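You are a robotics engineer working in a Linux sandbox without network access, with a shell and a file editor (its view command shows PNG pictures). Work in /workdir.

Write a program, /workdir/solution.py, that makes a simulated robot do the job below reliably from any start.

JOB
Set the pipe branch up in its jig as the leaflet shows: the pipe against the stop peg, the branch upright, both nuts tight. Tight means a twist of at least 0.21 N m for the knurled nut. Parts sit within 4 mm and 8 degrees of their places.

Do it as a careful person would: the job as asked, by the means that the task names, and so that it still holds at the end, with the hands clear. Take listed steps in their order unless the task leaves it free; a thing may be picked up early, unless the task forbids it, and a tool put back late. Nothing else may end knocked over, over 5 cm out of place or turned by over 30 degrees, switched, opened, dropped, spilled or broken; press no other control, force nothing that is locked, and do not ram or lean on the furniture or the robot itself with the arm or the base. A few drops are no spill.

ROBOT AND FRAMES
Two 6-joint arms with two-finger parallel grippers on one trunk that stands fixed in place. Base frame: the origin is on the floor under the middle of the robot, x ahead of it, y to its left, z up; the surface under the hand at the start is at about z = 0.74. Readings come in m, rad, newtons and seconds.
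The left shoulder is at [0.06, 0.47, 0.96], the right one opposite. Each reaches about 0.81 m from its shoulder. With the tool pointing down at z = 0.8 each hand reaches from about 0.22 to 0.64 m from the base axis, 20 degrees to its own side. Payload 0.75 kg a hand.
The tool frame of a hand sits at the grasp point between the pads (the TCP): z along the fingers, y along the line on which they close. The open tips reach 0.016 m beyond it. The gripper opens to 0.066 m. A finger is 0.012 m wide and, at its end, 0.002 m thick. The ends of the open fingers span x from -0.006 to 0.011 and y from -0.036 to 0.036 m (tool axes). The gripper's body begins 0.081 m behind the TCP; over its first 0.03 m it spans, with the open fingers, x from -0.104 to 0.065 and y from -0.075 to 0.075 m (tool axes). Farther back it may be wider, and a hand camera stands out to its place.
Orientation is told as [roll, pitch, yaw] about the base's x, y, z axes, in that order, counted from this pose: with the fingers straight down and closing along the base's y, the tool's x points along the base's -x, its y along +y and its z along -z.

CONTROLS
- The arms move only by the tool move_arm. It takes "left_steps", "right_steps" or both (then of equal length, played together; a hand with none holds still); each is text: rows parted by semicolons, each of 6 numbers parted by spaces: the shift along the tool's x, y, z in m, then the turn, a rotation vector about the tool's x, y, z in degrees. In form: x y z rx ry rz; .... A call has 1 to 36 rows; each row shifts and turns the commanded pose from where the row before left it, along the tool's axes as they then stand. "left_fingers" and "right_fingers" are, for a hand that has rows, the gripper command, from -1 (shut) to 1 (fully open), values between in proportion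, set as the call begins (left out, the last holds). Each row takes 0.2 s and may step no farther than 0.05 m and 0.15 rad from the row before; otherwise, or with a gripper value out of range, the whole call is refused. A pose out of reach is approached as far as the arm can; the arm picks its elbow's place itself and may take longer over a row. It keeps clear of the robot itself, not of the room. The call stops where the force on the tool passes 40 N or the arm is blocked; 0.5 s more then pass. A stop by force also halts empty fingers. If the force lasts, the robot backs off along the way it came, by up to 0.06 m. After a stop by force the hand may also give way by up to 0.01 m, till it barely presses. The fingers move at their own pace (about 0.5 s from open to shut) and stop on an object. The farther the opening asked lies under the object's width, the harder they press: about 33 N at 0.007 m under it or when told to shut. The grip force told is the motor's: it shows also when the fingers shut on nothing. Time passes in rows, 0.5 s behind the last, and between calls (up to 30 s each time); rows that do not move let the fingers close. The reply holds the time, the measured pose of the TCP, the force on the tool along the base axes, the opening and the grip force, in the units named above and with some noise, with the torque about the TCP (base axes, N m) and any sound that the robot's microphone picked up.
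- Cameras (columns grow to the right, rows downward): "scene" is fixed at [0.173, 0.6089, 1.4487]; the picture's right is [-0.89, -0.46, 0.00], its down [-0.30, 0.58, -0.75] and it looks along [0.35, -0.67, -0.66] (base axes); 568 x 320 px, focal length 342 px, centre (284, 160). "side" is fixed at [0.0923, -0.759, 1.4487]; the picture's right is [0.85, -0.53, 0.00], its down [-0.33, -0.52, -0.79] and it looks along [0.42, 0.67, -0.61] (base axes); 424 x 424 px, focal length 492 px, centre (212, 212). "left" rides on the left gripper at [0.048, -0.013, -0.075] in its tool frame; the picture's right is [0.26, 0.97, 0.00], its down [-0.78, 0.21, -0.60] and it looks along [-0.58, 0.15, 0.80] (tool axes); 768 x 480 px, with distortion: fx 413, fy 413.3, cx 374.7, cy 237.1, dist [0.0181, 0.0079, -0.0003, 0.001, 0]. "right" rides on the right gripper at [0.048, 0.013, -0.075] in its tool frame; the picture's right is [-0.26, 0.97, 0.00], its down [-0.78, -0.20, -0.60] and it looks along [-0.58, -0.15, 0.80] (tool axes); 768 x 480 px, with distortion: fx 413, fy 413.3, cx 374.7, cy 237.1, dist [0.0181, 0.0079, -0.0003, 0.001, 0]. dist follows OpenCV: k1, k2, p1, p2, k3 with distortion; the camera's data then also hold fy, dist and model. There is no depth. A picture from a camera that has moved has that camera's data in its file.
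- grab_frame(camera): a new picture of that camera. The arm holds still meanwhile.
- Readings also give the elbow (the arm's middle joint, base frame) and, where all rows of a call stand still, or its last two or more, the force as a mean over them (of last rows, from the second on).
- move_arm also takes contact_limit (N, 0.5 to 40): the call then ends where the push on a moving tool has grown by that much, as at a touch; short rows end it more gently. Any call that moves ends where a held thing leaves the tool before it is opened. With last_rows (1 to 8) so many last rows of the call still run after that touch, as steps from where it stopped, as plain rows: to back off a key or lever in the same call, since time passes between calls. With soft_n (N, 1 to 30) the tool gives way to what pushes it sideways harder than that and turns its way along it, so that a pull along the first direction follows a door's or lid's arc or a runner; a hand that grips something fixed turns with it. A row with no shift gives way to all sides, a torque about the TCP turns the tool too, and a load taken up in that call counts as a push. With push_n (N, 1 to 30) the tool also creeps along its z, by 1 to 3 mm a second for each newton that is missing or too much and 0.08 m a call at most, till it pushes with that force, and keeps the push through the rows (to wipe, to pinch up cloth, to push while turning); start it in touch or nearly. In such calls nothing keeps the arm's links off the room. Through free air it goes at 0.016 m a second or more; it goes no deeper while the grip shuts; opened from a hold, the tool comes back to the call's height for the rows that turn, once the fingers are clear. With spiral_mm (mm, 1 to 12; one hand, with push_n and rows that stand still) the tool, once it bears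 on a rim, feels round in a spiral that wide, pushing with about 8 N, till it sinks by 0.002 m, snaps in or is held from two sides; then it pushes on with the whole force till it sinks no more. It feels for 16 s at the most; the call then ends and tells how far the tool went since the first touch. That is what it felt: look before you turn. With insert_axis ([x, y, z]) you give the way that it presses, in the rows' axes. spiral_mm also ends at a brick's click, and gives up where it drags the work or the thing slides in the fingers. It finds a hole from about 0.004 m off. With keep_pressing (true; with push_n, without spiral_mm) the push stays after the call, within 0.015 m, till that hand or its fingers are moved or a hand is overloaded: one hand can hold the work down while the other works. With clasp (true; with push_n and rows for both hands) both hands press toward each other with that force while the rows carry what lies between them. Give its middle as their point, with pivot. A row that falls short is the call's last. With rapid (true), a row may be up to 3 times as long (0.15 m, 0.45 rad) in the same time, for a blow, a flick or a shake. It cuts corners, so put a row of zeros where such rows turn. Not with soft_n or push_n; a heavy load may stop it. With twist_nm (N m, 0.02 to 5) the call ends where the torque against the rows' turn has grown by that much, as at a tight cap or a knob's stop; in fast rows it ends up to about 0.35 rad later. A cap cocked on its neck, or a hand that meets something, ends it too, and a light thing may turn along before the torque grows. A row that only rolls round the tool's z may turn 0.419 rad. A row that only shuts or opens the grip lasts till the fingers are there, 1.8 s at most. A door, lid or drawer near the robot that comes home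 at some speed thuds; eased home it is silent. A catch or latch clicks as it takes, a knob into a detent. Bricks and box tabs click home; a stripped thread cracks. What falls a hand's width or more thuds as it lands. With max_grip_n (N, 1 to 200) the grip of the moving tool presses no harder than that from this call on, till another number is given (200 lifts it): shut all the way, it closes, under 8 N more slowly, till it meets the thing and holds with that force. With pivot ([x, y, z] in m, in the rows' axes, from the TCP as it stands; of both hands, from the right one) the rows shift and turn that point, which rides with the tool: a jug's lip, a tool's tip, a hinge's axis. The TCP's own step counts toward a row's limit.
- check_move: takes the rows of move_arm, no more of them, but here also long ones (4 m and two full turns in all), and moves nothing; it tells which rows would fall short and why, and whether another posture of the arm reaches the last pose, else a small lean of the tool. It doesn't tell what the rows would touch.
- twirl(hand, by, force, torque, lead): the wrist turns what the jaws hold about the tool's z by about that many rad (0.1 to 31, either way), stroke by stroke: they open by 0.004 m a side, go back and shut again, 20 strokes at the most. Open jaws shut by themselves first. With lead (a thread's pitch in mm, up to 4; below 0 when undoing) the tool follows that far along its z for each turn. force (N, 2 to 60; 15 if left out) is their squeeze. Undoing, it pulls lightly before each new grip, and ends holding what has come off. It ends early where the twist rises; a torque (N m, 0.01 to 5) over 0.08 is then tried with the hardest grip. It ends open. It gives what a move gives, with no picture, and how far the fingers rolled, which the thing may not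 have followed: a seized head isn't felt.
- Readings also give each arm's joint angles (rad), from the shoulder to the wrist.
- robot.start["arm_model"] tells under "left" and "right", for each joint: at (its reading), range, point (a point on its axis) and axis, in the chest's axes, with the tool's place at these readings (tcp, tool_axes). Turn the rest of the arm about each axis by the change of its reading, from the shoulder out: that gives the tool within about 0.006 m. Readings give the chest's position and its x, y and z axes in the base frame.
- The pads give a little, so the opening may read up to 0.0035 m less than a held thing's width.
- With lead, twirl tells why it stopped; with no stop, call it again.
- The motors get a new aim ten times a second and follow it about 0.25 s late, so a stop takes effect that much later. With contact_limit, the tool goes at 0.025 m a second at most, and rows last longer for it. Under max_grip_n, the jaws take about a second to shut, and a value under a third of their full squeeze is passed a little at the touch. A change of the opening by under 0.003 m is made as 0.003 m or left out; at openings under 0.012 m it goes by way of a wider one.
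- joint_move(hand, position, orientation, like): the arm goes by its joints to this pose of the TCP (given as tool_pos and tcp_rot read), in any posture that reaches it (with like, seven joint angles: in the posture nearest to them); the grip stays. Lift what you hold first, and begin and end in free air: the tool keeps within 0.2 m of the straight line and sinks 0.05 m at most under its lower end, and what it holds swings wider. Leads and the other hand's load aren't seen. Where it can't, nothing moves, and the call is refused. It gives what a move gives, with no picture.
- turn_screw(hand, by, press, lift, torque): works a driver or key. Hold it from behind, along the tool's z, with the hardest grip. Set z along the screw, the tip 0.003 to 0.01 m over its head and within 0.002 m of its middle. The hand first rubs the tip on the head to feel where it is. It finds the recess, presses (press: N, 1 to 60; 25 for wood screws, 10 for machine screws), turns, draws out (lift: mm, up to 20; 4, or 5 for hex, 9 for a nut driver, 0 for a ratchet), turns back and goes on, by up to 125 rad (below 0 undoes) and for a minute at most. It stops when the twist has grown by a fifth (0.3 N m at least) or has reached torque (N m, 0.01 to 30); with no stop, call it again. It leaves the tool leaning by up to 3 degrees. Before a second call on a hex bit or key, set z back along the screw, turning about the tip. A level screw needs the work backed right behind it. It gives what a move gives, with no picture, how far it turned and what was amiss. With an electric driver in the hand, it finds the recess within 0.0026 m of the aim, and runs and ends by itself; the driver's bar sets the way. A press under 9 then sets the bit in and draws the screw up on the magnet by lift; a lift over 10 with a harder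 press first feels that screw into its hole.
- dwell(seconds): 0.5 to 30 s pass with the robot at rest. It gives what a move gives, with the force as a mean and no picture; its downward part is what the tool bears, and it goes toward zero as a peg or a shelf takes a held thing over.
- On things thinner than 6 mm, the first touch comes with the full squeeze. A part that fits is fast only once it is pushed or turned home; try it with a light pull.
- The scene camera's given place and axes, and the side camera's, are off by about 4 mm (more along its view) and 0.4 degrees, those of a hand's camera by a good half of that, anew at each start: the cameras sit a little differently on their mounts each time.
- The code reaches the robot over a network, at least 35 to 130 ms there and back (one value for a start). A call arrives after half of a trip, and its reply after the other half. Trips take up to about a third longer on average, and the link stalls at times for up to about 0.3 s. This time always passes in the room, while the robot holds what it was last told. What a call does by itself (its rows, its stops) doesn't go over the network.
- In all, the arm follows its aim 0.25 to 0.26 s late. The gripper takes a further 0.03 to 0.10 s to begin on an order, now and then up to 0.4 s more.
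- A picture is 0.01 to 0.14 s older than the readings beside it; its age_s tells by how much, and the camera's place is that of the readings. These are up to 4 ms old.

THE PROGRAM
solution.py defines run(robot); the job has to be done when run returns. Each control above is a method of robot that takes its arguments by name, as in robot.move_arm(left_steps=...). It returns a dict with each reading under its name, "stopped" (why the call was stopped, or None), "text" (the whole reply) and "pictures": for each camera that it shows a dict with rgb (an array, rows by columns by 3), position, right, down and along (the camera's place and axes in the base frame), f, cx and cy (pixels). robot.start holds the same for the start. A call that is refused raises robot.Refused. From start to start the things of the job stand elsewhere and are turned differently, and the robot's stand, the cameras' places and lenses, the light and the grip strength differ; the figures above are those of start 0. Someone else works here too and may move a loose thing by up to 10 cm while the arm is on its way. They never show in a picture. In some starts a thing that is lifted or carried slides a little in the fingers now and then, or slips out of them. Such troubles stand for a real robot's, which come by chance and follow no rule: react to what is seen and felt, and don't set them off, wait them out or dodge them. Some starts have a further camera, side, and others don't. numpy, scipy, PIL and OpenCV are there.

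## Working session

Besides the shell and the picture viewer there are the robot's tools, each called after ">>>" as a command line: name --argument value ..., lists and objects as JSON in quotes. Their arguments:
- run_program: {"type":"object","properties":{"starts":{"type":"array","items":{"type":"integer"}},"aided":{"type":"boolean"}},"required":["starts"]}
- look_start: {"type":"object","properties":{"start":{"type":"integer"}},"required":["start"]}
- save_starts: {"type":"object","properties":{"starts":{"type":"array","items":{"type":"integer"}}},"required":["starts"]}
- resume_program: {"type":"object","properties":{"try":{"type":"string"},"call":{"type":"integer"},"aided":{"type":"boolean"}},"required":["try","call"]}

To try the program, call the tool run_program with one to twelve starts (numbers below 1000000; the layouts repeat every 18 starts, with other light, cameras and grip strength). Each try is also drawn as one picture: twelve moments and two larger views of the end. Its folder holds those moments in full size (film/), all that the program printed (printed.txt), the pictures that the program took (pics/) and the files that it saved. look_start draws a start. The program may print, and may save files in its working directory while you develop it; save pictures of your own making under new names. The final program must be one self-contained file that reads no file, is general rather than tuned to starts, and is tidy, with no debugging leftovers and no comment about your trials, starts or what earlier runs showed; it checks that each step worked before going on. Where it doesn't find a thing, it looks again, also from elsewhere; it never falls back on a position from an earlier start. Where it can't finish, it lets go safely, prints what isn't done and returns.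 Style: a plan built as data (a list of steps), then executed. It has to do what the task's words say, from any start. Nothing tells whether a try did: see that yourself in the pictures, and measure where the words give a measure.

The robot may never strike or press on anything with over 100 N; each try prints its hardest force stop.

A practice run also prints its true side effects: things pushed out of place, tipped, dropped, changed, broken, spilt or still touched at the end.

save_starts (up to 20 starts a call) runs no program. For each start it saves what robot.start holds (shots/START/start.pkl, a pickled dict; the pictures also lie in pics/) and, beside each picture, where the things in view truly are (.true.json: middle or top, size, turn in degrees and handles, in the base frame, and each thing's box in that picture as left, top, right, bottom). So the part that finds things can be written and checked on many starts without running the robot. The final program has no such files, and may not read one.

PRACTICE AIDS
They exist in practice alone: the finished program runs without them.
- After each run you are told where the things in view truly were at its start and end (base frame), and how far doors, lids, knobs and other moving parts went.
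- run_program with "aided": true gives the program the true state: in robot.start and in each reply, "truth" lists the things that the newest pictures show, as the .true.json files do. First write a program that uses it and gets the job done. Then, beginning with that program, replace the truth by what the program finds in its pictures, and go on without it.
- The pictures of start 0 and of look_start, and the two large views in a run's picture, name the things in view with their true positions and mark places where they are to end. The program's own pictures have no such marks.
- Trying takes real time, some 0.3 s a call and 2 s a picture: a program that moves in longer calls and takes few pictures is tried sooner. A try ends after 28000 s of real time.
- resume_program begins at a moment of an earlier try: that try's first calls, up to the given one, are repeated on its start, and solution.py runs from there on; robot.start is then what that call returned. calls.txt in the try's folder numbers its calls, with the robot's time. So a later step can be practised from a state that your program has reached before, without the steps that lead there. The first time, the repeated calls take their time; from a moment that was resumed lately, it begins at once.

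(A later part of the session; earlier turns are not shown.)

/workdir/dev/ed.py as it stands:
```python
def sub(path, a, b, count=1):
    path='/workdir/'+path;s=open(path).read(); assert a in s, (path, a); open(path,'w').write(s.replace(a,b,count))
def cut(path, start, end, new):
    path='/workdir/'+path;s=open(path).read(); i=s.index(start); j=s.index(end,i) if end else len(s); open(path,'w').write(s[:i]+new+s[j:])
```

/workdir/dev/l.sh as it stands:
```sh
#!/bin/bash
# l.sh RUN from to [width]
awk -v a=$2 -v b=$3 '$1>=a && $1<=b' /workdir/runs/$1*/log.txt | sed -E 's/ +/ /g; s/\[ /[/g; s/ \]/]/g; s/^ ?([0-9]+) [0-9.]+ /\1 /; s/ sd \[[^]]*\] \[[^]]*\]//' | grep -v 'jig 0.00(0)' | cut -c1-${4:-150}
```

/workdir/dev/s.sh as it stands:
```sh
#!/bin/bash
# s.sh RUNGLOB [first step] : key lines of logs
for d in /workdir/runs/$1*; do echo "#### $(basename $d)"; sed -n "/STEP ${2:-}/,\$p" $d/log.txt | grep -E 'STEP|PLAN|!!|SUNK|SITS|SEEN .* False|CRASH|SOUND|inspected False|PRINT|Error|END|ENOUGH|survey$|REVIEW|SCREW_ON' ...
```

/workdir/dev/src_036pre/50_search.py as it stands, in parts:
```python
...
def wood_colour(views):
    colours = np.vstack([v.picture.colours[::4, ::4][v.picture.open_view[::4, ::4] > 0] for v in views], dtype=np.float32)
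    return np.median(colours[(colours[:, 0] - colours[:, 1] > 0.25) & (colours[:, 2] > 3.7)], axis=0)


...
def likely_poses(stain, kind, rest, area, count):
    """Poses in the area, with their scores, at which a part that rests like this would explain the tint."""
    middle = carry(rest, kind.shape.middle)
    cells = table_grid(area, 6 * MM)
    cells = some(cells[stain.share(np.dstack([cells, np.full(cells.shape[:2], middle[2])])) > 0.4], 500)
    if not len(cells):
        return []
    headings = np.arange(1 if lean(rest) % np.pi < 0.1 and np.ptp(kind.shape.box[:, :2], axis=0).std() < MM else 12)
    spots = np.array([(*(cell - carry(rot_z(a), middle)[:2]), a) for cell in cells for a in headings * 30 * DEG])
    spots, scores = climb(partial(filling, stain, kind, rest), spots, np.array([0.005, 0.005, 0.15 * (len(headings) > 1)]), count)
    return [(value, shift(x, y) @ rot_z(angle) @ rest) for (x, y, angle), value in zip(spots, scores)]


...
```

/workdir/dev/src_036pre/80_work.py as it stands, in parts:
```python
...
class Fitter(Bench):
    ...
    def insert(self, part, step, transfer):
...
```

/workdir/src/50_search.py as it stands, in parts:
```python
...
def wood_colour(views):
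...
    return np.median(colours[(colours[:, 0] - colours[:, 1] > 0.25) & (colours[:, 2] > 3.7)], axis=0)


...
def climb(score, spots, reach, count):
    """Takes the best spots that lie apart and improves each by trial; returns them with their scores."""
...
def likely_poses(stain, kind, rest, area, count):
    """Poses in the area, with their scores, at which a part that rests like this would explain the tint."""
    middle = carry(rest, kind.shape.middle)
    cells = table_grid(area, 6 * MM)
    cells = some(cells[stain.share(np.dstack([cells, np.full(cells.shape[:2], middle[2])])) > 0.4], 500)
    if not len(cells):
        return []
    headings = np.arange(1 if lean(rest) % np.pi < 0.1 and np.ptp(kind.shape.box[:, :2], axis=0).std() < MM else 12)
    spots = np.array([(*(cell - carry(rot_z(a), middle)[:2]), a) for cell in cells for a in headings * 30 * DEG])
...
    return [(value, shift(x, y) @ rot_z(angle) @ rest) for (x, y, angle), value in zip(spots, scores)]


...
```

```bash
cd /workdir; cp -r src dev/src_036pre; python - <<'E'
import sys; sys.path.insert(0,'dev')
from ed import *
sub('src/50_search.py','''    colours = np.vstack([v.picture.colours[::4, ::4][v.picture.open_view[::4, ::4] > 0] for v in views], dtype=np.float32)
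''','''    pictures = [view.picture for view in views]
    colours = np.vstack([p.colours[::4, ::4][p.open_view[::4, ::4] > 0] for p in pictures]).astype(np.float32)
''')
sub('src/50_search.py','''    spots, scores = climb(partial(filling, stain, kind, rest), spots, np.array([0.005, 0.005, 0.15 * (len(headings) > 1)]), count)
''','''    reach = np.array([0.005, 0.005, 0.15 * (len(headings) > 1)])
    spots, scores = climb(partial(filling, stain, kind, rest), spots, reach, count)
''')
E
grep -n "Trouble\b" src/*.py | wc -l; python dev/mk.py dev/dbg.py BUDGET=450
```

```text
22
2395 lines
```

>>> run_program --starts '[34,35,36,37,38,39,40,41]' --aided true

```text
start 34: the program ran to its end; ended at 1627 s after 745 calls; force stops 0; side effects: none; picture: runs/036_start34/film.png
truly, at the start (base frame, m): vee block middle [0.346, -0.153, 0.757], turned 176.0 degrees; clamp strap middle [0.303, -0.359, 0.745], turned -28.0 degrees; vee block middle [0.494, -0.385, 0.757], turned -5.0 degrees; clamp strap middle [0.422, -0.244, 0.745], turned 70.0 degrees; drilled pipe middle [0.436, -0.375, 0.774], turned -90.0 degrees; stop peg middle [0.688, 0.295, 0.771], turned -173.0 degrees; branch saddle middle [0.605, 0.086, 0.755], turned -14.0 degrees; short branch pipe middle [0.437, 0.13, 0.77], turned -129.0 degrees; pipe flange middle [0.285, 0.209, 0.749], turned -31.0 degrees; knurled nut middle [0.473, 0.218, 0.748], turned -17.0 degrees; knurled nut middle [0.526, 0.279, 0.748], turned 89.0 degrees; square tube leg middle [0.465, 0.44, 0.795], turned -90.0 degrees; square tube leg middle [0.555, 0.44, 0.795], turned -90.0 degrees
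truly, at the end (base frame, m): vee block middle [0.471, -0.158, 0.773], turned -90.0 degrees; clamp strap middle [0.504, -0.001, 0.824], turned -88.0 degrees; vee block middle [0.471, 0.038, 0.773], turned -90.0 degrees; clamp strap middle [0.505, -0.119, 0.824], turned -90.0 degrees; drilled pipe middle [0.471, -0.062, 0.798], turned 90.0 degrees; stop peg middle [0.471, -0.189, 0.773], turned 169.0 degrees; branch saddle middle [0.471, -0.062, 0.826], turned -92.0 degrees; short branch pipe middle [0.471, -0.062, 0.857], turned -159.0 degrees; pipe flange middle [0.471, -0.062, 0.884], turned 90.0 degrees; knurled nut middle [0.507, -0.12, 0.837], turned -44.0 degrees; knurled nut middle [0.507, 0.0, 0.837], turned 28.0 degrees; square tube leg middle [0.465, 0.44, 0.795], turned -90.0 degrees; short apron middle [0.52, 0.514, 0.769], turned 0.0 degrees; square tube leg middle [0.345, 0.745, 0.795], turned -90.0 degrees; cross rib middle [0.52, 0.548, 0.769], turned 0.0 degrees; square tube leg middle [0.555, 0.44, 0.795], turned -90.0 degrees
The pipe branch is set up in its jig.

start 35: the program ran to its end; ended at 1846 s after 865 calls; force stops 0; side effects: none; picture: runs/036_start35/film.png
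truly, at the start (base frame, m): vee block middle [0.325, -0.047, 0.757], turned 164.0 degrees; clamp strap middle [0.574, -0.338, 0.745], turned 15.0 degrees; vee block middle [0.523, -0.166, 0.757], turned -76.0 degrees; clamp strap middle [0.308, -0.2, 0.745], turned 135.0 degrees; drilled pipe middle [0.437, -0.244, 0.764], turned 0.0 degrees; stop peg middle [0.617, 0.385, 0.771], turned -80.0 degrees; branch saddle middle [0.356, 0.297, 0.755], turned 98.0 degrees; short branch pipe middle [0.517, 0.258, 0.77], turned 67.0 degrees; pipe flange middle [0.5, 0.326, 0.749], turned -173.0 degrees; knurled nut middle [0.356, 0.161, 0.748], turned -9.0 degrees; knurled nut middle [0.457, 0.249, 0.748], turned -104.0 degrees; leaflet middle [0.737, 0.0, 0.873], turned -76.0 degrees; square tube leg middle [0.465, 0.54, 0.795], turned -90.0 degrees
truly, at the end (base frame, m): vee block middle [0.471, 0.138, 0.773], turned -90.0 degrees; clamp strap middle [0.504, -0.02, 0.824], turned -90.0 degrees; vee block middle [0.471, -0.058, 0.773], turned -90.0 degrees; clamp strap middle [0.504, 0.1, 0.824], turned -90.0 degrees; drilled pipe middle [0.471, 0.037, 0.798], turned -90.0 degrees; stop peg middle [0.471, -0.09, 0.774], turned -101.0 degrees; branch saddle middle [0.471, 0.037, 0.826], turned 91.0 degrees; short branch pipe middle [0.471, 0.037, 0.857], turned 52.0 degrees; pipe flange middle [0.472, 0.037, 0.884], turned -180.0 degrees; knurled nut middle [0.507, -0.02, 0.837], turned 69.0 degrees; knurled nut middle [0.507, 0.1, 0.837], turned -101.0 degrees; square tube leg middle [0.465, 0.54, 0.795], turned -90.0 degrees; scrap tray middle [0.481, -0.5, 0.754], turned -90.0 degrees; square tube leg middle [0.555, 0.54, 0.795], turned -90.0 degrees
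The pipe branch is set up in its jig.

start 36: the program ran to its end; ended at 1555 s after 767 calls; force stops 0; side effects: none; picture: runs/036_start36/film.png
truly, at the start (base frame, m): vee block middle [0.588, -0.187, 0.757], turned 160.0 degrees; clamp strap middle [0.525, -0.309, 0.745], turned -27.0 degrees; vee block middle [0.602, -0.404, 0.757], turned 170.0 degrees; clamp strap middle [0.289, -0.27, 0.745], turned -141.0 degrees; drilled pipe middle [0.507, -0.358, 0.771], turned -85.0 degrees; stop peg middle [0.591, 0.287, 0.771], turned -12.0 degrees; branch saddle middle [0.39, -0.118, 0.755], turned -84.0 degrees; short branch pipe middle [0.623, 0.05, 0.77], turned -110.0 degrees; pipe flange middle [0.494, 0.179, 0.749], turned -118.0 degrees; knurled nut middle [0.41, 0.182, 0.748], turned -35.0 degrees; knurled nut middle [0.389, 0.272, 0.748], turned 98.0 degrees
truly, at the end (base frame, m): vee block middle [0.471, 0.038, 0.773], turned 90.0 degrees; clamp strap middle [0.505, 0.001, 0.824], turned -90.0 degrees; vee block middle [0.471, -0.158, 0.773], turned -90.0 degrees; clamp strap middle [0.504, -0.12, 0.824], turned -90.0 degrees; drilled pipe middle [0.471, -0.062, 0.798], turned -90.0 degrees; stop peg middle [0.471, -0.19, 0.773], turned -29.0 degrees; branch saddle middle [0.471, -0.062, 0.826], turned -90.0 degrees; short branch pipe middle [0.471, -0.062, 0.857], turned -110.0 degrees; pipe flange middle [0.47, -0.063, 0.884], turned -180.0 degrees; knurled nut middle [0.507, -0.12, 0.837], turned -47.0 degrees; knurled nut middle [0.507, 0.0, 0.837], turned 47.0 degrees; square tube leg middle [0.465, 0.44, 0.795], turned -90.0 degrees; short apron middle [0.52, 0.514, 0.769], turned 0.0 degrees; square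 tube leg middle [0.555, 0.44, 0.795], turned -90.0 degrees; square tube leg middle [0.345, 0.745, 0.795], turned -90.0 degrees; cross rib middle [0.52, 0.548, 0.769], turned 0.0 degrees
The pipe branch is set up in its jig.

start 37: the program ran to its end; ended at 1718 s after 800 calls; force stops 0; side effects: none; picture: runs/036_start37/film.png
truly, at the start (base frame, m): vee block middle [0.551, -0.249, 0.757], turned -87.0 degrees; clamp strap middle [0.745, -0.355, 0.745], turned 107.0 degrees; vee block middle [0.617, -0.298, 0.757], turned -93.0 degrees; clamp strap middle [0.409, -0.233, 0.745], turned 43.0 degrees; drilled pipe middle [0.528, -0.395, 0.764], turned 177.0 degrees; stop peg middle [0.584, 0.23, 0.771], turned 8.0 degrees; branch saddle middle [0.375, -0.091, 0.755], turned 123.0 degrees; short branch pipe middle [0.639, 0.135, 0.77], turned 176.0 degrees; pipe flange middle [0.716, 0.25, 0.749], turned -57.0 degrees; knurled nut middle [0.418, 0.072, 0.748], turned -117.0 degrees; knurled nut middle [0.328, 0.083, 0.748], turned -126.0 degrees
truly, at the end (base frame, m): vee block middle [0.521, -0.158, 0.773], turned -90.0 degrees; clamp strap middle [0.555, 0.0, 0.824], turned -89.0 degrees; vee block middle [0.521, 0.038, 0.773], turned 90.0 degrees; clamp strap middle [0.554, -0.121, 0.824], turned -89.0 degrees; drilled pipe middle [0.521, -0.061, 0.798], turned -90.0 degrees; stop peg middle [0.521, -0.189, 0.773], turned 11.0 degrees; branch saddle middle [0.521, -0.061, 0.826], turned 90.0 degrees; short branch pipe middle [0.522, -0.061, 0.857], turned 162.0 degrees; pipe flange middle [0.522, -0.061, 0.884], turned -90.0 degrees; knurled nut middle [0.557, -0.12, 0.837], turned -115.0 degrees; knurled nut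 middle [0.557, 0.0, 0.837], turned -47.0 degrees; square tube leg middle [0.515, 0.44, 0.795], turned -90.0 degrees; square tube leg middle [0.395, 0.745, 0.795], turned -90.0 degrees
The pipe branch is set up in its jig.

start 38: the program ran to its end; ended at 926 s after 594 calls; force stops 0; side effects: none; picture: runs/036_start38/film.png
truly, at the start (base frame, m): vee block middle [0.392, -0.4, 0.757], turned 162.0 degrees; clamp strap middle [0.427, -0.316, 0.745], turned -91.0 degrees; vee block middle [0.566, -0.351, 0.757], turned 152.0 degrees; clamp strap middle [0.576, -0.238, 0.745], turned 92.0 degrees; drilled pipe middle [0.486, -0.325, 0.774], turned -90.0 degrees; stop peg middle [0.608, 0.263, 0.771], turned -173.0 degrees; branch saddle middle [0.409, 0.002, 0.755], turned -28.0 degrees; short branch pipe middle [0.678, 0.207, 0.77], turned 10.0 degrees; pipe flange middle [0.331, 0.214, 0.749], turned 2.0 degrees; knurled nut middle [0.552, 0.238, 0.748], turned 58.0 degrees; knurled nut middle [0.58, 0.338, 0.748], turned 41.0 degrees
truly, at the end (base frame, m): vee block middle [0.521, 0.088, 0.773], turned -90.0 degrees; clamp strap middle [0.552, 0.049, 0.847], turned -88.0 degrees; vee block middle [0.521, -0.108, 0.773], turned -90.0 degrees; clamp strap middle [0.555, -0.07, 0.824], turned -90.0 degrees; drilled pipe middle [0.521, -0.011, 0.798], turned 90.0 degrees; stop peg middle [0.521, -0.139, 0.773], turned 111.0 degrees; branch saddle middle [0.521, -0.012, 0.826], turned -90.0 degrees; short branch pipe middle [0.678, 0.207, 0.77], turned 10.0 degrees; pipe flange middle [0.331, 0.214, 0.749], turned 2.0 degrees; knurled nut middle [0.552, 0.238, 0.748], turned 58.0 degrees; knurled nut middle [0.58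, 0.338, 0.748], turned 41.0 degrees; square tube leg middle [0.515, 0.49, 0.795], turned -90.0 degrees
Stopped: no strap is to be seen.
Not done: left strap, right nut, left nut, branch pipe, flange.

start 39: the program ran to its end; ended at 1657 s after 815 calls; force stops 0; side effects: none; picture: runs/036_start39/film.png
truly, at the start (base frame, m): vee block middle [0.376, -0.185, 0.757], turned -84.0 degrees; clamp strap middle [0.345, -0.061, 0.745], turned -152.0 degrees; vee block middle [0.688, -0.276, 0.757], turned -105.0 degrees; clamp strap middle [0.549, -0.205, 0.745], turned -116.0 degrees; drilled pipe middle [0.486, -0.325, 0.774], turned -90.0 degrees; stop peg middle [0.589, 0.177, 0.771], turned 38.0 degrees; branch saddle middle [0.67, 0.157, 0.755], turned 113.0 degrees; short branch pipe middle [0.537, 0.222, 0.77], turned 113.0 degrees; pipe flange middle [0.394, 0.072, 0.749], turned -162.0 degrees; knurled nut middle [0.335, 0.191, 0.748], turned 147.0 degrees; knurled nut middle [0.546, 0.297, 0.748], turned 138.0 degrees
truly, at the end (base frame, m): vee block middle [0.521, 0.088, 0.773], turned 90.0 degrees; clamp strap middle [0.555, 0.05, 0.824], turned -90.0 degrees; vee block middle [0.521, -0.108, 0.773], turned -90.0 degrees; clamp strap middle [0.554, -0.07, 0.824], turned -90.0 degrees; drilled pipe middle [0.521, -0.01, 0.798], turned -90.0 degrees; stop peg middle [0.521, -0.139, 0.773], turned 34.0 degrees; branch saddle middle [0.521, -0.01, 0.826], turned 90.0 degrees; short branch pipe middle [0.521, -0.01, 0.857], turned 113.0 degrees; pipe flange middle [0.521, -0.01, 0.884], turned -180.0 degrees; knurled nut middle [0.557, 0.05, 0.837], turned -131.0 degrees; knurled nut middle [0.557, -0.07,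 0.837], turned 116.0 degrees; square tube leg middle [0.515, 0.49, 0.795], turned -90.0 degrees
The pipe branch is set up in its jig.

start 40: the program ran to its end; ended at 1832 s after 813 calls; force stops 0; side effects: none; picture: runs/036_start40/film.png
truly, at the start (base frame, m): vee block middle [0.721, -0.332, 0.757], turned 16.0 degrees; clamp strap middle [0.715, -0.442, 0.745], turned 7.0 degrees; vee block middle [0.583, -0.326, 0.757], turned -111.0 degrees; clamp strap middle [0.65, -0.156, 0.745], turned -6.0 degrees; drilled pipe middle [0.399, -0.197, 0.761], turned -94.0 degrees; stop peg middle [0.582, 0.249, 0.771], turned 114.0 degrees; branch saddle middle [0.52, 0.267, 0.755], turned -113.0 degrees; short branch pipe middle [0.647, 0.13, 0.77], turned 41.0 degrees; pipe flange middle [0.369, 0.103, 0.749], turned -81.0 degrees; knurled nut middle [0.578, 0.314, 0.748], turned 175.0 degrees; knurled nut middle [0.348, 0.286, 0.748], turned -87.0 degrees
truly, at the end (base frame, m): vee block middle [0.521, 0.138, 0.773], turned 90.0 degrees; clamp strap middle [0.555, 0.099, 0.824], turned -90.0 degrees; vee block middle [0.521, -0.058, 0.773], turned -90.0 degrees; clamp strap middle [0.555, -0.02, 0.824], turned -89.0 degrees; drilled pipe middle [0.521, 0.041, 0.798], turned -90.0 degrees; stop peg middle [0.521, -0.089, 0.773], turned 56.0 degrees; branch saddle middle [0.521, 0.041, 0.826], turned -90.0 degrees; short branch pipe middle [0.521, 0.041, 0.857], turned 116.0 degrees; pipe flange middle [0.52, 0.04, 0.884], turned 0.0 degrees; knurled nut middle [0.557, 0.1, 0.837], turned 179.0 degrees; knurled nut middle [0.557, -0.02, 0.837], turned -53.0 degrees; square tube leg middle [0.515, 0.54, 0.795], turned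 -90.0 degrees; scrap tray middle [0.531, -0.5, 0.754], turned -90.0 degrees
The pipe branch is set up in its jig.

start 41: the program ran to its end; ended at 1827 s after 847 calls; force stops 0; side effects: none; picture: runs/036_start41/film.png
truly, at the start (base frame, m): vee block middle [0.32, 0.022, 0.757], turned -1.0 degrees; clamp strap middle [0.714, -0.251, 0.745], turned -94.0 degrees; vee block middle [0.405, 0.036, 0.757], turned 174.0 degrees; clamp strap middle [0.555, -0.311, 0.745], turned 27.0 degrees; drilled pipe middle [0.459, -0.285, 0.767], turned -10.0 degrees; stop peg middle [0.641, 0.269, 0.771], turned 131.0 degrees; branch saddle middle [0.313, 0.221, 0.755], turned 92.0 degrees; short branch pipe middle [0.546, 0.273, 0.77], turned 128.0 degrees; pipe flange middle [0.472, 0.383, 0.749], turned 149.0 degrees; knurled nut middle [0.407, 0.176, 0.748], turned -159.0 degrees; knurled nut middle [0.597, 0.27, 0.748], turned 94.0 degrees; square tube leg middle [0.515, 0.54, 0.795], turned -90.0 degrees; square tube leg middle [0.605, 0.54, 0.795], turned -90.0 degrees
truly, at the end (base frame, m): vee block middle [0.521, 0.138, 0.773], turned 90.0 degrees; clamp strap middle [0.555, -0.02, 0.824], turned -90.0 degrees; vee block middle [0.521, -0.058, 0.773], turned 90.0 degrees; clamp strap middle [0.555, 0.099, 0.824], turned -90.0 degrees; drilled pipe middle [0.521, 0.039, 0.798], turned 90.0 degrees; stop peg middle [0.521, -0.089, 0.773], turned 126.0 degrees; branch saddle middle [0.521, 0.039, 0.826], turned -90.0 degrees; short branch pipe middle [0.522, 0.038, 0.857], turned 99.0 degrees; pipe flange middle [0.522, 0.038, 0.884], turned -180.0 degrees; knurled nut middle [0.557, -0.02, 0.837], turned -89.0 degrees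; knurled nut middle [0.557, 0.1, 0.837], turned 80.0 degrees; square tube leg middle [0.515, 0.54, 0.795], turned -90.0 degrees; scrap tray middle [0.531, -0.5, 0.754], turned -90.0 degrees
The pipe branch is set up in its jig.
```

```bash
cd /workdir; cp -r src dev/src_036; dev/s.sh 036_start38 6
```

```text
#### 036_start38
382 STEP 6 left strap
386 PLAN right relay c8.2 w22 [-85.8 -306.2 8.3] tilt0 roll-0 > [-164.5 11.2 8. ] tilt0 roll0
414 SUNK [1.4 1. 1.2] Fz 6.3
421 PLAN left final c2.2 w22 [-177.6 37.5 10.3] tilt23 roll0 > [11.6 60. 88.3] tilt22 roll0
463 SUNK [4.8 -0.3 1.9] Fz 17.3
473 SEEN left strap False [37.1 59.4 82.3] h2.4 l1.8 T[31. 59. 107.] yaw -88.0 tilt 30
473 SITS False [37.1 59.4 82.3] h2.4 l1.8 T[31. 59. 107.] yaw -88.0 tilt 30
477 inspected False [36.6 59.5 86. ] h3.0 l1.9 T[31. 59. 107.] yaw -88.0 tilt 30
488 inspected False [73.1 -41.9 0. ] h156.5 l0.0 T[34. -60. 84.] yaw -90.0 tilt 0
492 inspected False [45.2 -12.4 0. ] h-92.6 l0.0 T[0. -1. 58.] yaw 90.0 tilt 0
496 inspected False [41.9 -48.6 0. ] h-92.7 l0.0 T[0. -98. 33.] yaw -90.0 tilt 0
500 inspected False [73. -30.5 16. ] h160.7 l0.0 T[34. -60. 84.] yaw -90.0 tilt 0
504 inspected False [45. 7.4 16.6] h90.1 l15.1 T[0. -1. 58.] yaw 90.0 tilt 0
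508 inspected False [58.6 -51.2 16. ] h124.0 l0.0 T[34. -60. 84.] yaw -90.0 tilt 0
508 survey
541 inspected False [-213.2 475.3 0. ] h-90.3 l0.0 T[-6. 500. 55.] yaw -90.0 tilt 0
546 inspected False [249.7 -18.2 16. ] h75.5 l0.0 T[282. -47. 133.] yaw -92.0 tilt 0
550 inspected False [222.1 -164.6 16. ] h-100.8 l0.0 T[282. -47. 133.] yaw -92.0 tilt 0
550 survey
583 inspected False [-213.9 477.6 0. ] h-89.3 l0.0 T[-6. 500. 55.] yaw -90.0 tilt 0
583 PRINT Stopped: no strap is to be seen.
587 SEEN stop peg False [0.1 -128.9 2.6] h30.0 l0.4 T[0. -129. 33.] yaw 111.0 tilt 0
592 REVIEW ['left strap', 'right nut', 'left nut', 'branch pipe', 'flange'] 0.6/0.5 0.9/0.9 0.9/0.5 0.7/1.0 0.8/0.4 0.7/0.5
594 PRINT Not done: left strap, right nut, left nut, branch pipe, flange.
594 END
 594  926.1  real 876 s, cpu 131 s
```

```bash
cd /workdir; for n in 34 35 36 37 39 40 41; do dev/s.sh 036_start$n | grep -E '####|!!|SOUND|False|REVIEW|survey|real' ; done | cut -c1-140
```

```text
#### 036_start34
512 !! pick: the nut is no longer where it was
520 inspected False [54.2 338.6 -0. ] h-0.0 l0.1 T[129. 394. 8.] yaw 84.0 tilt 0
738 SEEN stop peg False [-0.2 -129. 2.7] h29.7 l0.3 T[0. -129. 33.] yaw 169.0 tilt 2
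743 REVIEW [] 0.2/0.6 0.3/1.2 1.3/1.6 1.0/0.5 1.4/0.7 0.7/0.3 1.7/2.3 0.7/1.0 0.5/0.6 0.9/0.4 1.0/0.3
 745 1626.7  real 1514 s, cpu 133 s
#### 036_start35
204 !! insert: the right arm cannot lift its load
212 !! go: the right arm was stopped: stopped in row 10 (right hand): the arm was blocked
245 !! pick: the left arm cannot lift its load
858 SEEN stop peg False [0.5 -129. 1. ] h-14.9 l0.8 T[0. -130. 34.] yaw -101.0 tilt 4
863 REVIEW [] 0.5/0.6 0.3/0.3 2.0/3.7 1.4/0.3 2.0/0.5 0.6/0.8 1.4/1.0 0.7/1.5 0.9/0.5 1.8/0.2 1.6/0.7
 865 1845.9  real 1702 s, cpu 120 s
#### 036_start36
316 survey
760 SEEN stop peg False [-0.1 -128.8 2.5] h30.0 l0.3 T[0. -130. 33.] yaw -29.0 tilt 3
765 REVIEW [] 0.1/0.3 0.6/0.5 1.1/2.7 0.6/0.8 1.2/0.5 0.7/0.3 1.1/1.0 0.3/1.3 0.5/0.3 1.0/0.6 1.2/0.3
 767 1554.8  real 1495 s, cpu 131 s
#### 036_start37
793 SEEN stop peg False [-0.3 -128.4 2.8] h-0.1 l0.3 T[0. -129. 33.] yaw 11.0 tilt 0
798 REVIEW [] 0.6/0.6 0.4/0.4 0.5/0.3 0.9/0.4 0.9/1.0 1.2/0.6 0.8/0.9 0.4/0.3 0.8/1.0 1.8/1.1 0.4/0.3
 800 1717.9  real 1687 s, cpu 131 s
#### 036_start39
813 REVIEW [] 1.0/1.0 0.1/0.7 1.1/0.8 0.2/0.6 1.3/1.3 0.8/1.1 0.7/0.4 0.8/1.4 0.6/0.4 1.5/1.6 0.9/0.5
 815 1656.6  real 1565 s, cpu 125 s
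#### 036_start40
302 !! glide: the right arm was stopped: stopped in row 9 (right hand): the held thing left the tool
806 SEEN stop peg False [0.9 -129.1 1.2] h-60.2 l1.1 T[0. -129. 33.] yaw 56.0 tilt 1
811 REVIEW [] 0.4/0.3 1.1/1.3 0.8/0.9 1.4/0.2 2.0/2.1 0.7/0.7 0.9/1.6 0.4/0.9 0.6/1.2 2.5/1.3 2.0/0.4
 813 1831.9  real 1717 s, cpu 123 s
#### 036_start41
202 !! pick: the saddle is no longer where it was
210 inspected False [-207.8 181.6 0.4] h-145.1 l0.2 T[-180. 227. 15.] yaw 90.0 tilt 0
295 inspected False [-206.7 476.1 -0.5] h90.2 l0.5 T[-49. 343. 9.] yaw 149.0 tilt 0
299 inspected False [286.5 11.9 0. ] h-94.0 l0.0 T[310. 14. 133.] yaw -79.0 tilt 0
299 survey
845 REVIEW [] 0.6/0.5 0.6/0.3 0.5/1.2 0.4/1.1 0.6/0.8 0.6/0.4 1.5/1.1 0.8/0.9 1.1/0.9 1.2/0.2 1.1/0.2
 847 1826.4  real 1756 s, cpu 123 s
```

```bash
cd /workdir; dev/l.sh 036_start38 421 478 210
```

```text
421 [421] jig 0.79(177) step [-0. 0.4 0.1] [0. -0. 0.]
421 [419] strap 0.81(190) step [1. 0.2 -0.5] [-0.4 -0.4 -0.1] -> [-166.5 18.5 0.9] h-59.8 l0.4
421 [421] strap 0.76(194) step [-0.1 -0.2 0.1] [-0.4 -0.3 -0.1] -> [-166.5 18.5 0.9] h-59.8 l0.2
421 [419] strap 0.80(191) step [0.2 0. -0.3] [-0.2 -0.2 -0.1] -> [-166.4 18.4 0.8] h-59.9 l0.2
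421 [421] strap 0.76(195) step [-0.2 -0.2 0.2] [-0.2 -0.1 0.] -> [-166.5 18.4 0.9] h-59.9 l0.2
421 inspected True [-166.5 18.4 0.9] h-59.9 l0.2 | truth clamp strap [-167. 18. 5.] err [0.5 0.5 0.7] yaw -150.0 tilt 0
421 PLAN left final c2.2 w22 [-177.6 37.5 10.3] tilt23 roll0 > [11.6 60. 88.3] tilt22 roll0 goal [33.6 60. 78.8] h0.0 l0.0
421 PICK
422 go right [-259.9 -460.8 352.1] tilt0 roll-0 -> [-259.7 -459.9 352.] tilt0 roll-0 lag [-3.6 -2.4 3.8] F [2.9 0.8 2.5] w 65.9 q [1.3 -29.7 110. -2.3 98.5 1.5]
423 go left [-191.2 60.9 74.8] tilt23 roll0 -> [-191. 60.2 69.3] tilt23 roll0 lag [2.1 -5.7 11.7] F [-2.6 3.2 1.3] w 35.8 q [56.6 27.9 102.5 3.1 27. -4.4]
424 [424] jig 0.73(236) step [0.1 -0.4 -0.4] [0.1 -0. -0.1]
424 [424] strap 0.74(233) step [-0.4 -0.1 -0.2] [0.1 0.7 0.2] -> [-166.7 18.7 0.6] h-59.7 l0.3
425 glide to [-183.5 47.4 38.] tilt22 roll0 -> [-182.9 46.3 33.2] tilt22 roll0 lag [1.9 -5.6 11.] F [-1.4 2.5 1.5] w 35.8
426 [426] jig 0.74(172) step [0.5 -0.1 0.1] [0. -0. 0.]
426 [426] strap 0.72(278) step [-0.2 0.2 -0.] [0.1 0.1 0.] -> [-166.7 18.9 0.6] h-59.7 l0.4
427 hover 6 over [-177.8 37.8 10.2] tilt22 roll0 -> [-176. 35.3 17.6] tilt23 roll0 lag [2.7 -6.8 6.] F [-2.5 3.7 2.] w 35.8 miss 1 2 4 -2 -7 1
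428 inch (0 10 0 0 0 0)>(2 16 -2 0 -13 1) [-176.8 34.8 10.8] tilt23 roll0 lag [2.4 -4.1 6.4] F [-2.3 3.1 1.3] w 35.8
429 inch (-1 0 0 -2 15 1)>(0 0 -2 -14 9 11) [-176.4 36.2 10.7] tilt22 roll0 lag [1.1 -2.8 5.8] F [-0.7 2.3 1.] w 35.8
430 inch (1 0 0 -1 10 2)>(0 0 -3 -1 16 3) [-177.4 37.8 10.3] tilt22 roll0 lag [0.9 -3. 5.4] F [-1.5 1.7 0.6] w 35.8
430 crept 0.4 0.1
431 fingers 0 grip 24.2 -> [-177.6 38.1 10.2] tilt21 roll0 lag [0.9 -2.9 5.5] F [-1.8 3.9 1.1] w 21.4
432 glide to [-177.6 38.1 50.2] tilt21 roll0 -> [-178.2 38.4 48.8] tilt21 roll0 lag [4.4 -7.6 29.1] F [2.2 -3. -3.6] w 21.4
433 [433] jig 0.75(195) step [0.4 -0.2 -0.1] [0.1 -0. -0.]
433 [433] strap 0.73(258) step [-0.3 -0.1 0.3] [0.7 -0.4 -0.4] -> [-166.5 20. 39.2] h-60.0 l1.0
433 load True [-166.5 20. 39.2] h-60.0 l1.0 | truth clamp strap [-166. 19. 44.] err [-0.6 0.9 0.] yaw -150.0 tilt 0
433 INSERT
433 BRING
434 go left [12.3 60.1 146.] tilt21 roll-1 -> [12.3 63.2 145.7] tilt21 roll-1 lag [2.5 -3.8 11.5] F [-7.2 7.1 -2.2] w 21.4 q [45.9 53.4 38.5 -15.1 73.5 50.2]
435 [435] jig 0.65(230) step [0.6 -1.3 0.4] [-0.2 -0.1 -0.1]
435 [435] strap 0.65(255) step [0.4 0.1 -0.3] [0.1 -0.6 -0.1] -> [34.6 64.1 135.] h0.3 l0.3
435 load True [34.6 64.1 135.] h0.3 l0.3 | truth clamp strap [35. 64. 140.] err [-0.5 0.1 -0.1] yaw -90.0 tilt 1
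436 hover 12 over [12.1 60. 116.5] tilt21 roll-1 -> [12.4 57.6 127.4] tilt21 roll-2 lag [0.9 -2.3 7.5] F [0.4 -0.2 -0.2] w 21.4 miss -0 -5 7 -7 -6 7
437 [437] jig 0.67(183) step [-0.1 -0.3 -0.2] [-0. 0. 0.]
437 [437] strap 0.67(253) step [0.1 0. -0.1] [0. -0. 0.] -> [34.8 57.5 117.1] h-0.3 l0.9
437 load True [34.8 57.5 117.1] h-0.3 l0.9 | truth clamp strap [35. 57. 122.] err [-0.3 0.6 -0.1] yaw -90.0 tilt 2
438 inch (1 8 0 -5 3 6)>(1 6 12 -3 -4 12) [11.3 59.2 119.4] tilt21 roll-1 lag [1.7 -2. 10.2] F [0.9 -1.3 -0.6] w 21.4
439 inch (-0 0 0 -4 -2 -3)>(2 0 2 -7 0 4) [11.2 59.4 119.1] tilt21 roll-1 lag [1.9 -2.8 10.5] F [1.2 -0.9 -0.9] w 21.4
440 inch (-1 0 0 0 -3 -0)>(0 0 0 -1 -1 0) [11.4 59.4 119.2] tilt21 roll-1 lag [2.8 -2.7 10.9] F [-1.2 0.8 -1.2] w 21.4
441 inch (-1 0 0 0 -2 0)>(0 0 0 0 0 0) [11.4 59.4 119.2] tilt21 roll-1 lag [3.5 -2.4 11.2] F [-2.9 3.1 0.4] w 21.4
442 inch (-1 0 0 0 -2 0)>(0 0 0 0 0 0) [11.4 59.4 119.2] tilt21 roll-1 lag [4.2 -2.2 11.4] F [-3.7 2.8 -0.7] w 21.4
443 inch (-1 0 0 0 -2 0)>(0 0 0 0 0 0) [11.4 59.4 119.2] tilt21 roll-1 lag [4.6 -2.1 11.7] F [-3.2 2.3 -1.] w 21.4
444 inch (-1 0 0 0 -2 0)>(-2 0 0 0 -2 0) [12.5 60. 119.3] tilt21 roll-1 lag [4.4 -2.4 11.9] F [-1.7 0.7 -0.9] w 21.4
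444 crept 0.5 2.8
444 SINK
445 inch (0 3 0 0 0 0)>(0 4 -2 0 0 0) [12.6 59.9 117.4] tilt21 roll-1 lag [4.1 -2.1 11.1] F [-6.4 5.9 -0.6] w 21.4
446 inch (0 3 0 0 0 0)>(0 2 0 -2 -7 0) [13.6 59.1 116.6] tilt21 roll-1 lag [3. -1.2 9.3] F [1.8 -3.4 5.3] w 21.4
447 inch (1 3 0 0 6 1)>(-2 0 4 0 -5 0) [14.5 59.9 115.5] tilt21 roll-1 lag [1.5 -0.5 7.7] F [-3.4 4.9 3.1] w 21.4
448 inch (2 3 0 -0 7 2)>(2 0 -2 0 12 -2) [12.4 60.5 115.6] tilt21 roll-1 lag [0.3 -1.2 5.3] F [-3.2 4. 1.8] w 21.4
449 inch (1 3 0 -0 1 1)>(0 0 3 -2 -5 0) [12.9 60.4 114.9] tilt21 roll-1 lag [-0.2 -1.3 4.6] F [4. -4.6 6.7] w 21.4
450 inch (0 3 8 -1 -10 3)>(0 0 13 -2 -12 4) [12.6 60.9 111.] tilt21 roll-1 lag [0.4 -1.3 4.] F [2.7 -4. 6.5] w 21.4
451 inch (0 3 7 -1 -10 3)>(0 0 1 0 -2 3) [12.7 60.7 110.7] tilt21 roll-1 lag [0.3 -1.2 0.3] F [-2. 0.2 8.6] w 21.4
452 [452] jig 0.69(153) step [0.2 -0.5 -0.2] [-0.1 -0. -0.]
452 [452] strap 0.41(257) step [0.2 0.3 -1.1] [0.1 -0.7 0.8] -> [35.1 60.9 100.4] h0.9 l1.0
452 load True [35.1 60.9 100.4] h0.9 l1.0 | truth clamp strap [34. 61. 113.] err [1. -0.1 -7.8] yaw -89.0 tilt 14
453 inch (0 3 7 -1 -10 3)>(1 -2 13 -3 -10 4) [12.7 60.7 108.4] tilt21 roll-1 lag [0.3 -1. -0.9] F [-4.6 4. 6.7] w 21.4
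454 inch (0 3 7 -1 -10 3)>(0 8 -5 -2 0 2) [13.2 60.7 105.2] tilt21 roll-1 lag [0.1 -0.7 -1.7] F [-7.9 7.9 5.2] w 21.8
455 inch (0 4 7 -1 -10 3)>(3 16 -9 0 0 0) [12.1 59.1 98.2] tilt21 roll-0 lag [0.8 0.2 1.7] F [-6.8 6.8 5.5] w 21.4
456 inch (0 4 6 -1 -10 3)>(0 -7 16 -4 -16 5) [12.6 59.1 98.] tilt21 roll-1 lag [0.6 0.2 -2.] F [-0.4 -2.2 14.4] w 21.4
457 [457] jig 0.52(134) step [0.4 -0.6 -0.3] [0. 0. 0.]
457 [457] strap 0.33(251) step [1. 0.3 0.2] [0. -0.4 0.2] -> [34.7 59.5 87.] h0.7 l1.2
458 [458] jig 0.52(137) step [0. -0. -0.1] [0. 0. 0.]
458 [458] strap 0.41(216) step [3.5 0.6 -5.7] [0.5 3.2 0.1] -> [38.2 60.1 81.5] h0.8 l2.2
458 load True [38.2 60.1 81.5] h0.8 l2.2 | truth clamp strap [31. 59. 107.] err [7.4 1. -20.6] yaw -89.0 tilt 31
459 inch (0 3 4 -1 -6 2)>(0 -6 13 -2 -9 3) [12.6 59.3 97.7] tilt22 roll-1 lag [0.5 0.4 -4.8] F [-0.8 -1.9 17.] w 21.4
460 [460] jig 0.45(161) step [0.3 -0.3 -0.] [0. -0. 0.]
460 [460] strap 0.41(218) step [0.6 0. -0.6] [-0.2 -0.2 -0.] -> [38.9 60. 81.1] h0.7 l1.8
460 load True [38.9 60. 81.1] h0.7 l1.8 | truth clamp strap [31. 59. 107.] err [8. 1. -21.1] yaw -89.0 tilt 31
461 stir 2.0 -> [12.2 58.5 98.7] tilt22 roll-1 lag [0.5 0.7 -4.7] F [-2.2 0.4 14.9] w 21.4
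462 [462] jig 0.45(165) step [-0.1 -0.1 -0.2] [0.1 0. 0.]
462 [462] strap 0.41(215) step [0.3 0. -0.2] [-0.1 -0.2 0.] -> [38.9 60. 80.9] h1.2 l1.6
462 load True [38.9 60. 80.9] h1.2 l1.6 | truth clamp strap [31. 59. 107.] err [8.1 1. -21.2] yaw -89.0 tilt 31
463 inch (-0 2 3 -1 -5 2)>(2 -4 8 -3 -6 2) [12.4 58.7 97.4] tilt22 roll-1 lag [0.4 0.7 -6.7] F [-3.3 -0.5 17.3] w 21.4
463 SUNK [4.8 -0.3 1.9] Fz 17.3
464 [464] jig 0.45(163) step [0.3 -0.3 -0.] [0. -0. 0.]
464 [464] strap 0.42(217) step [0.1 0. 0.1] [-0. -0.2 0.] -> [39.1 60. 81.1] h1.1 l1.3
464 load True [39.1 60. 81.1] h1.1 l1.3 | truth clamp strap [31. 59. 107.] err [8.2 0.9 -21.1] yaw -89.0 tilt 31
464 LET_GO
465 inch (-0 -17 -0 -0 -0 -0)>(-1 -1 0 3 3 -1) [12.6 59.3 98.] tilt22 roll-1 lag [1.9 -0.6 3.9] F [-3. 1.5 9.7] w 21.4
466 fingers 0.048 grip 0.1 -> [11.6 58.7 98.4] tilt22 roll-1 lag [2.3 -0.9 3.5] F [-3.9 4.2 -0.1] w 47.4
467 glide to [0.5 59. 126.3] tilt22 roll-1 -> [0. 58.4 125.3] tilt21 roll-1 lag [1.1 -3.5 34.4] F [6.5 -6.4 -1.3] w 47.4
468 glide to [-10.9 58.7 163.2] tilt21 roll-1 -> [-11.1 58.3 162.6] tilt21 roll-1 lag [0.9 -4.1 38.] F [0.5 0.3 -2.2] w 47.4
469 [469] jig 0.58(275) step [0.1 -0.7 0.] [-0.1 -0.1 -0.1]
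469 [469] strap 0.37(197) step [-1.1 -0.9 0.2] [-0.2 -0.2 0.1] -> [37.8 59.4 81.3] h1.3 l1.2
470 go left [12.2 102.9 170.3] tilt12 roll0 -> [12. 102. 169.6] tilt12 roll-0 lag [1.9 -0. 9.4] F [-7.6 5.1 -2.5] w 65.9 q [36.2 51.2 36.3 7.5 82.6 -33.6]
471 [471] jig 0.44(413) step [0.3 0.2 -0.3] [-0. -0.1 -0.1]
472 go left [-20.4 64. 166.7] tilt16 roll0 -> [-20.5 65.6 165.6] tilt16 roll-0 lag [1. -3.2 32.6] F [6.8 -7.1 -0.5] w 65.9 q [46. 46.9 45.8 -8.8 74.6 37.9]
473 [473] jig 0.39(324) step [0.1 -0.4 0.1] [-0. 0. 0.1]
473 [471] strap 0.14(226) step [-2.2 -0.2 1.1] [-0.4 -3.2 0.1] -> [37.8 59.4 81.3] h1.3 l1.2
473 [473] strap 0.42(200) step [-1.1 -0.1 1.4] [0.2 0.7 1.1] -> [37.1 59.4 82.3] h2.4 l1.8
473 SEEN left strap False [37.1 59.4 82.3] h2.4 l1.8 | truth clamp strap [31. 59. 107.] err [6.2 0.3 -19.9] yaw -88.0 tilt 30
473 SITS False [37.1 59.4 82.3] h2.4 l1.8 | truth clamp strap [31. 59. 107.] err [6.2 0.3 -19.9] yaw -88.0 tilt 30
473 inspect strap [37.1 59.4 82.3] h2.4 l1.8
474 go left [12.4 136.4 228.7] tilt12 roll0 -> [11.9 137.9 229.] tilt12 roll-0 lag [2. -1.3 8.3] F [-5.5 2.8 -1.4] w 65.9 q [32.8 46.9 33. 9.2 92.1 -45.6]
475 [475] jig 0.40(351) step [0.5 0.6 -0.4] [0. -0.1 -0.1]
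476 go left [-43.7 62.4 228.7] tilt12 roll0 -> [-42.8 61. 224.] tilt12 roll0 lag [-0.2 -1.3 13.7] F [1.8 -1.6 0.5] w 65.9 q [47.2 48.3 31.4 -6.6 90.9 36.8]
477 [477] jig 0.41(275) step [0.6 -0.5 0.1] [-0.1 -0.1 0.1]
477 [475] strap 0.14(168) step [-1.7 0. -3.5] [6.4 -0.9 -0.9] -> [37.1 59.4 82.3] h2.4 l1.8
477 [477] strap 0.37(157) step [2.4 0.5 3.9] [1.6 2.6 -0.] -> [39.5 59.9 85.5] h2.4 l4.6
477 [475] strap 0.10(169) step [-4.2 -1.2 -0.6] [-0.6 -2.6 -0.6] -> [39.5 59.9 85.5] h2.4 l4.6
477 [477] strap 0.36(169) step [-3.9 -0.2 0.9] [0. -4.4 0.6] -> [36.6 59.5 86.] h3.0 l1.9
477 inspected False [36.6 59.5 86.] h3.0 l1.9 | truth clamp strap [31. 59. 107.] err [5.6 0.4 -16.1] yaw -88.0 tilt 30
478 go left [15.2 187.4 251.4] tilt8 roll0 -> [14.1 188.3 248.4] tilt8 roll-0 lag [-1.7 2.3 32.] F [5. -2.4 -0.2] w 65.9 q [29. 43.7 34.8 7.5 97.8 -59.2]
```

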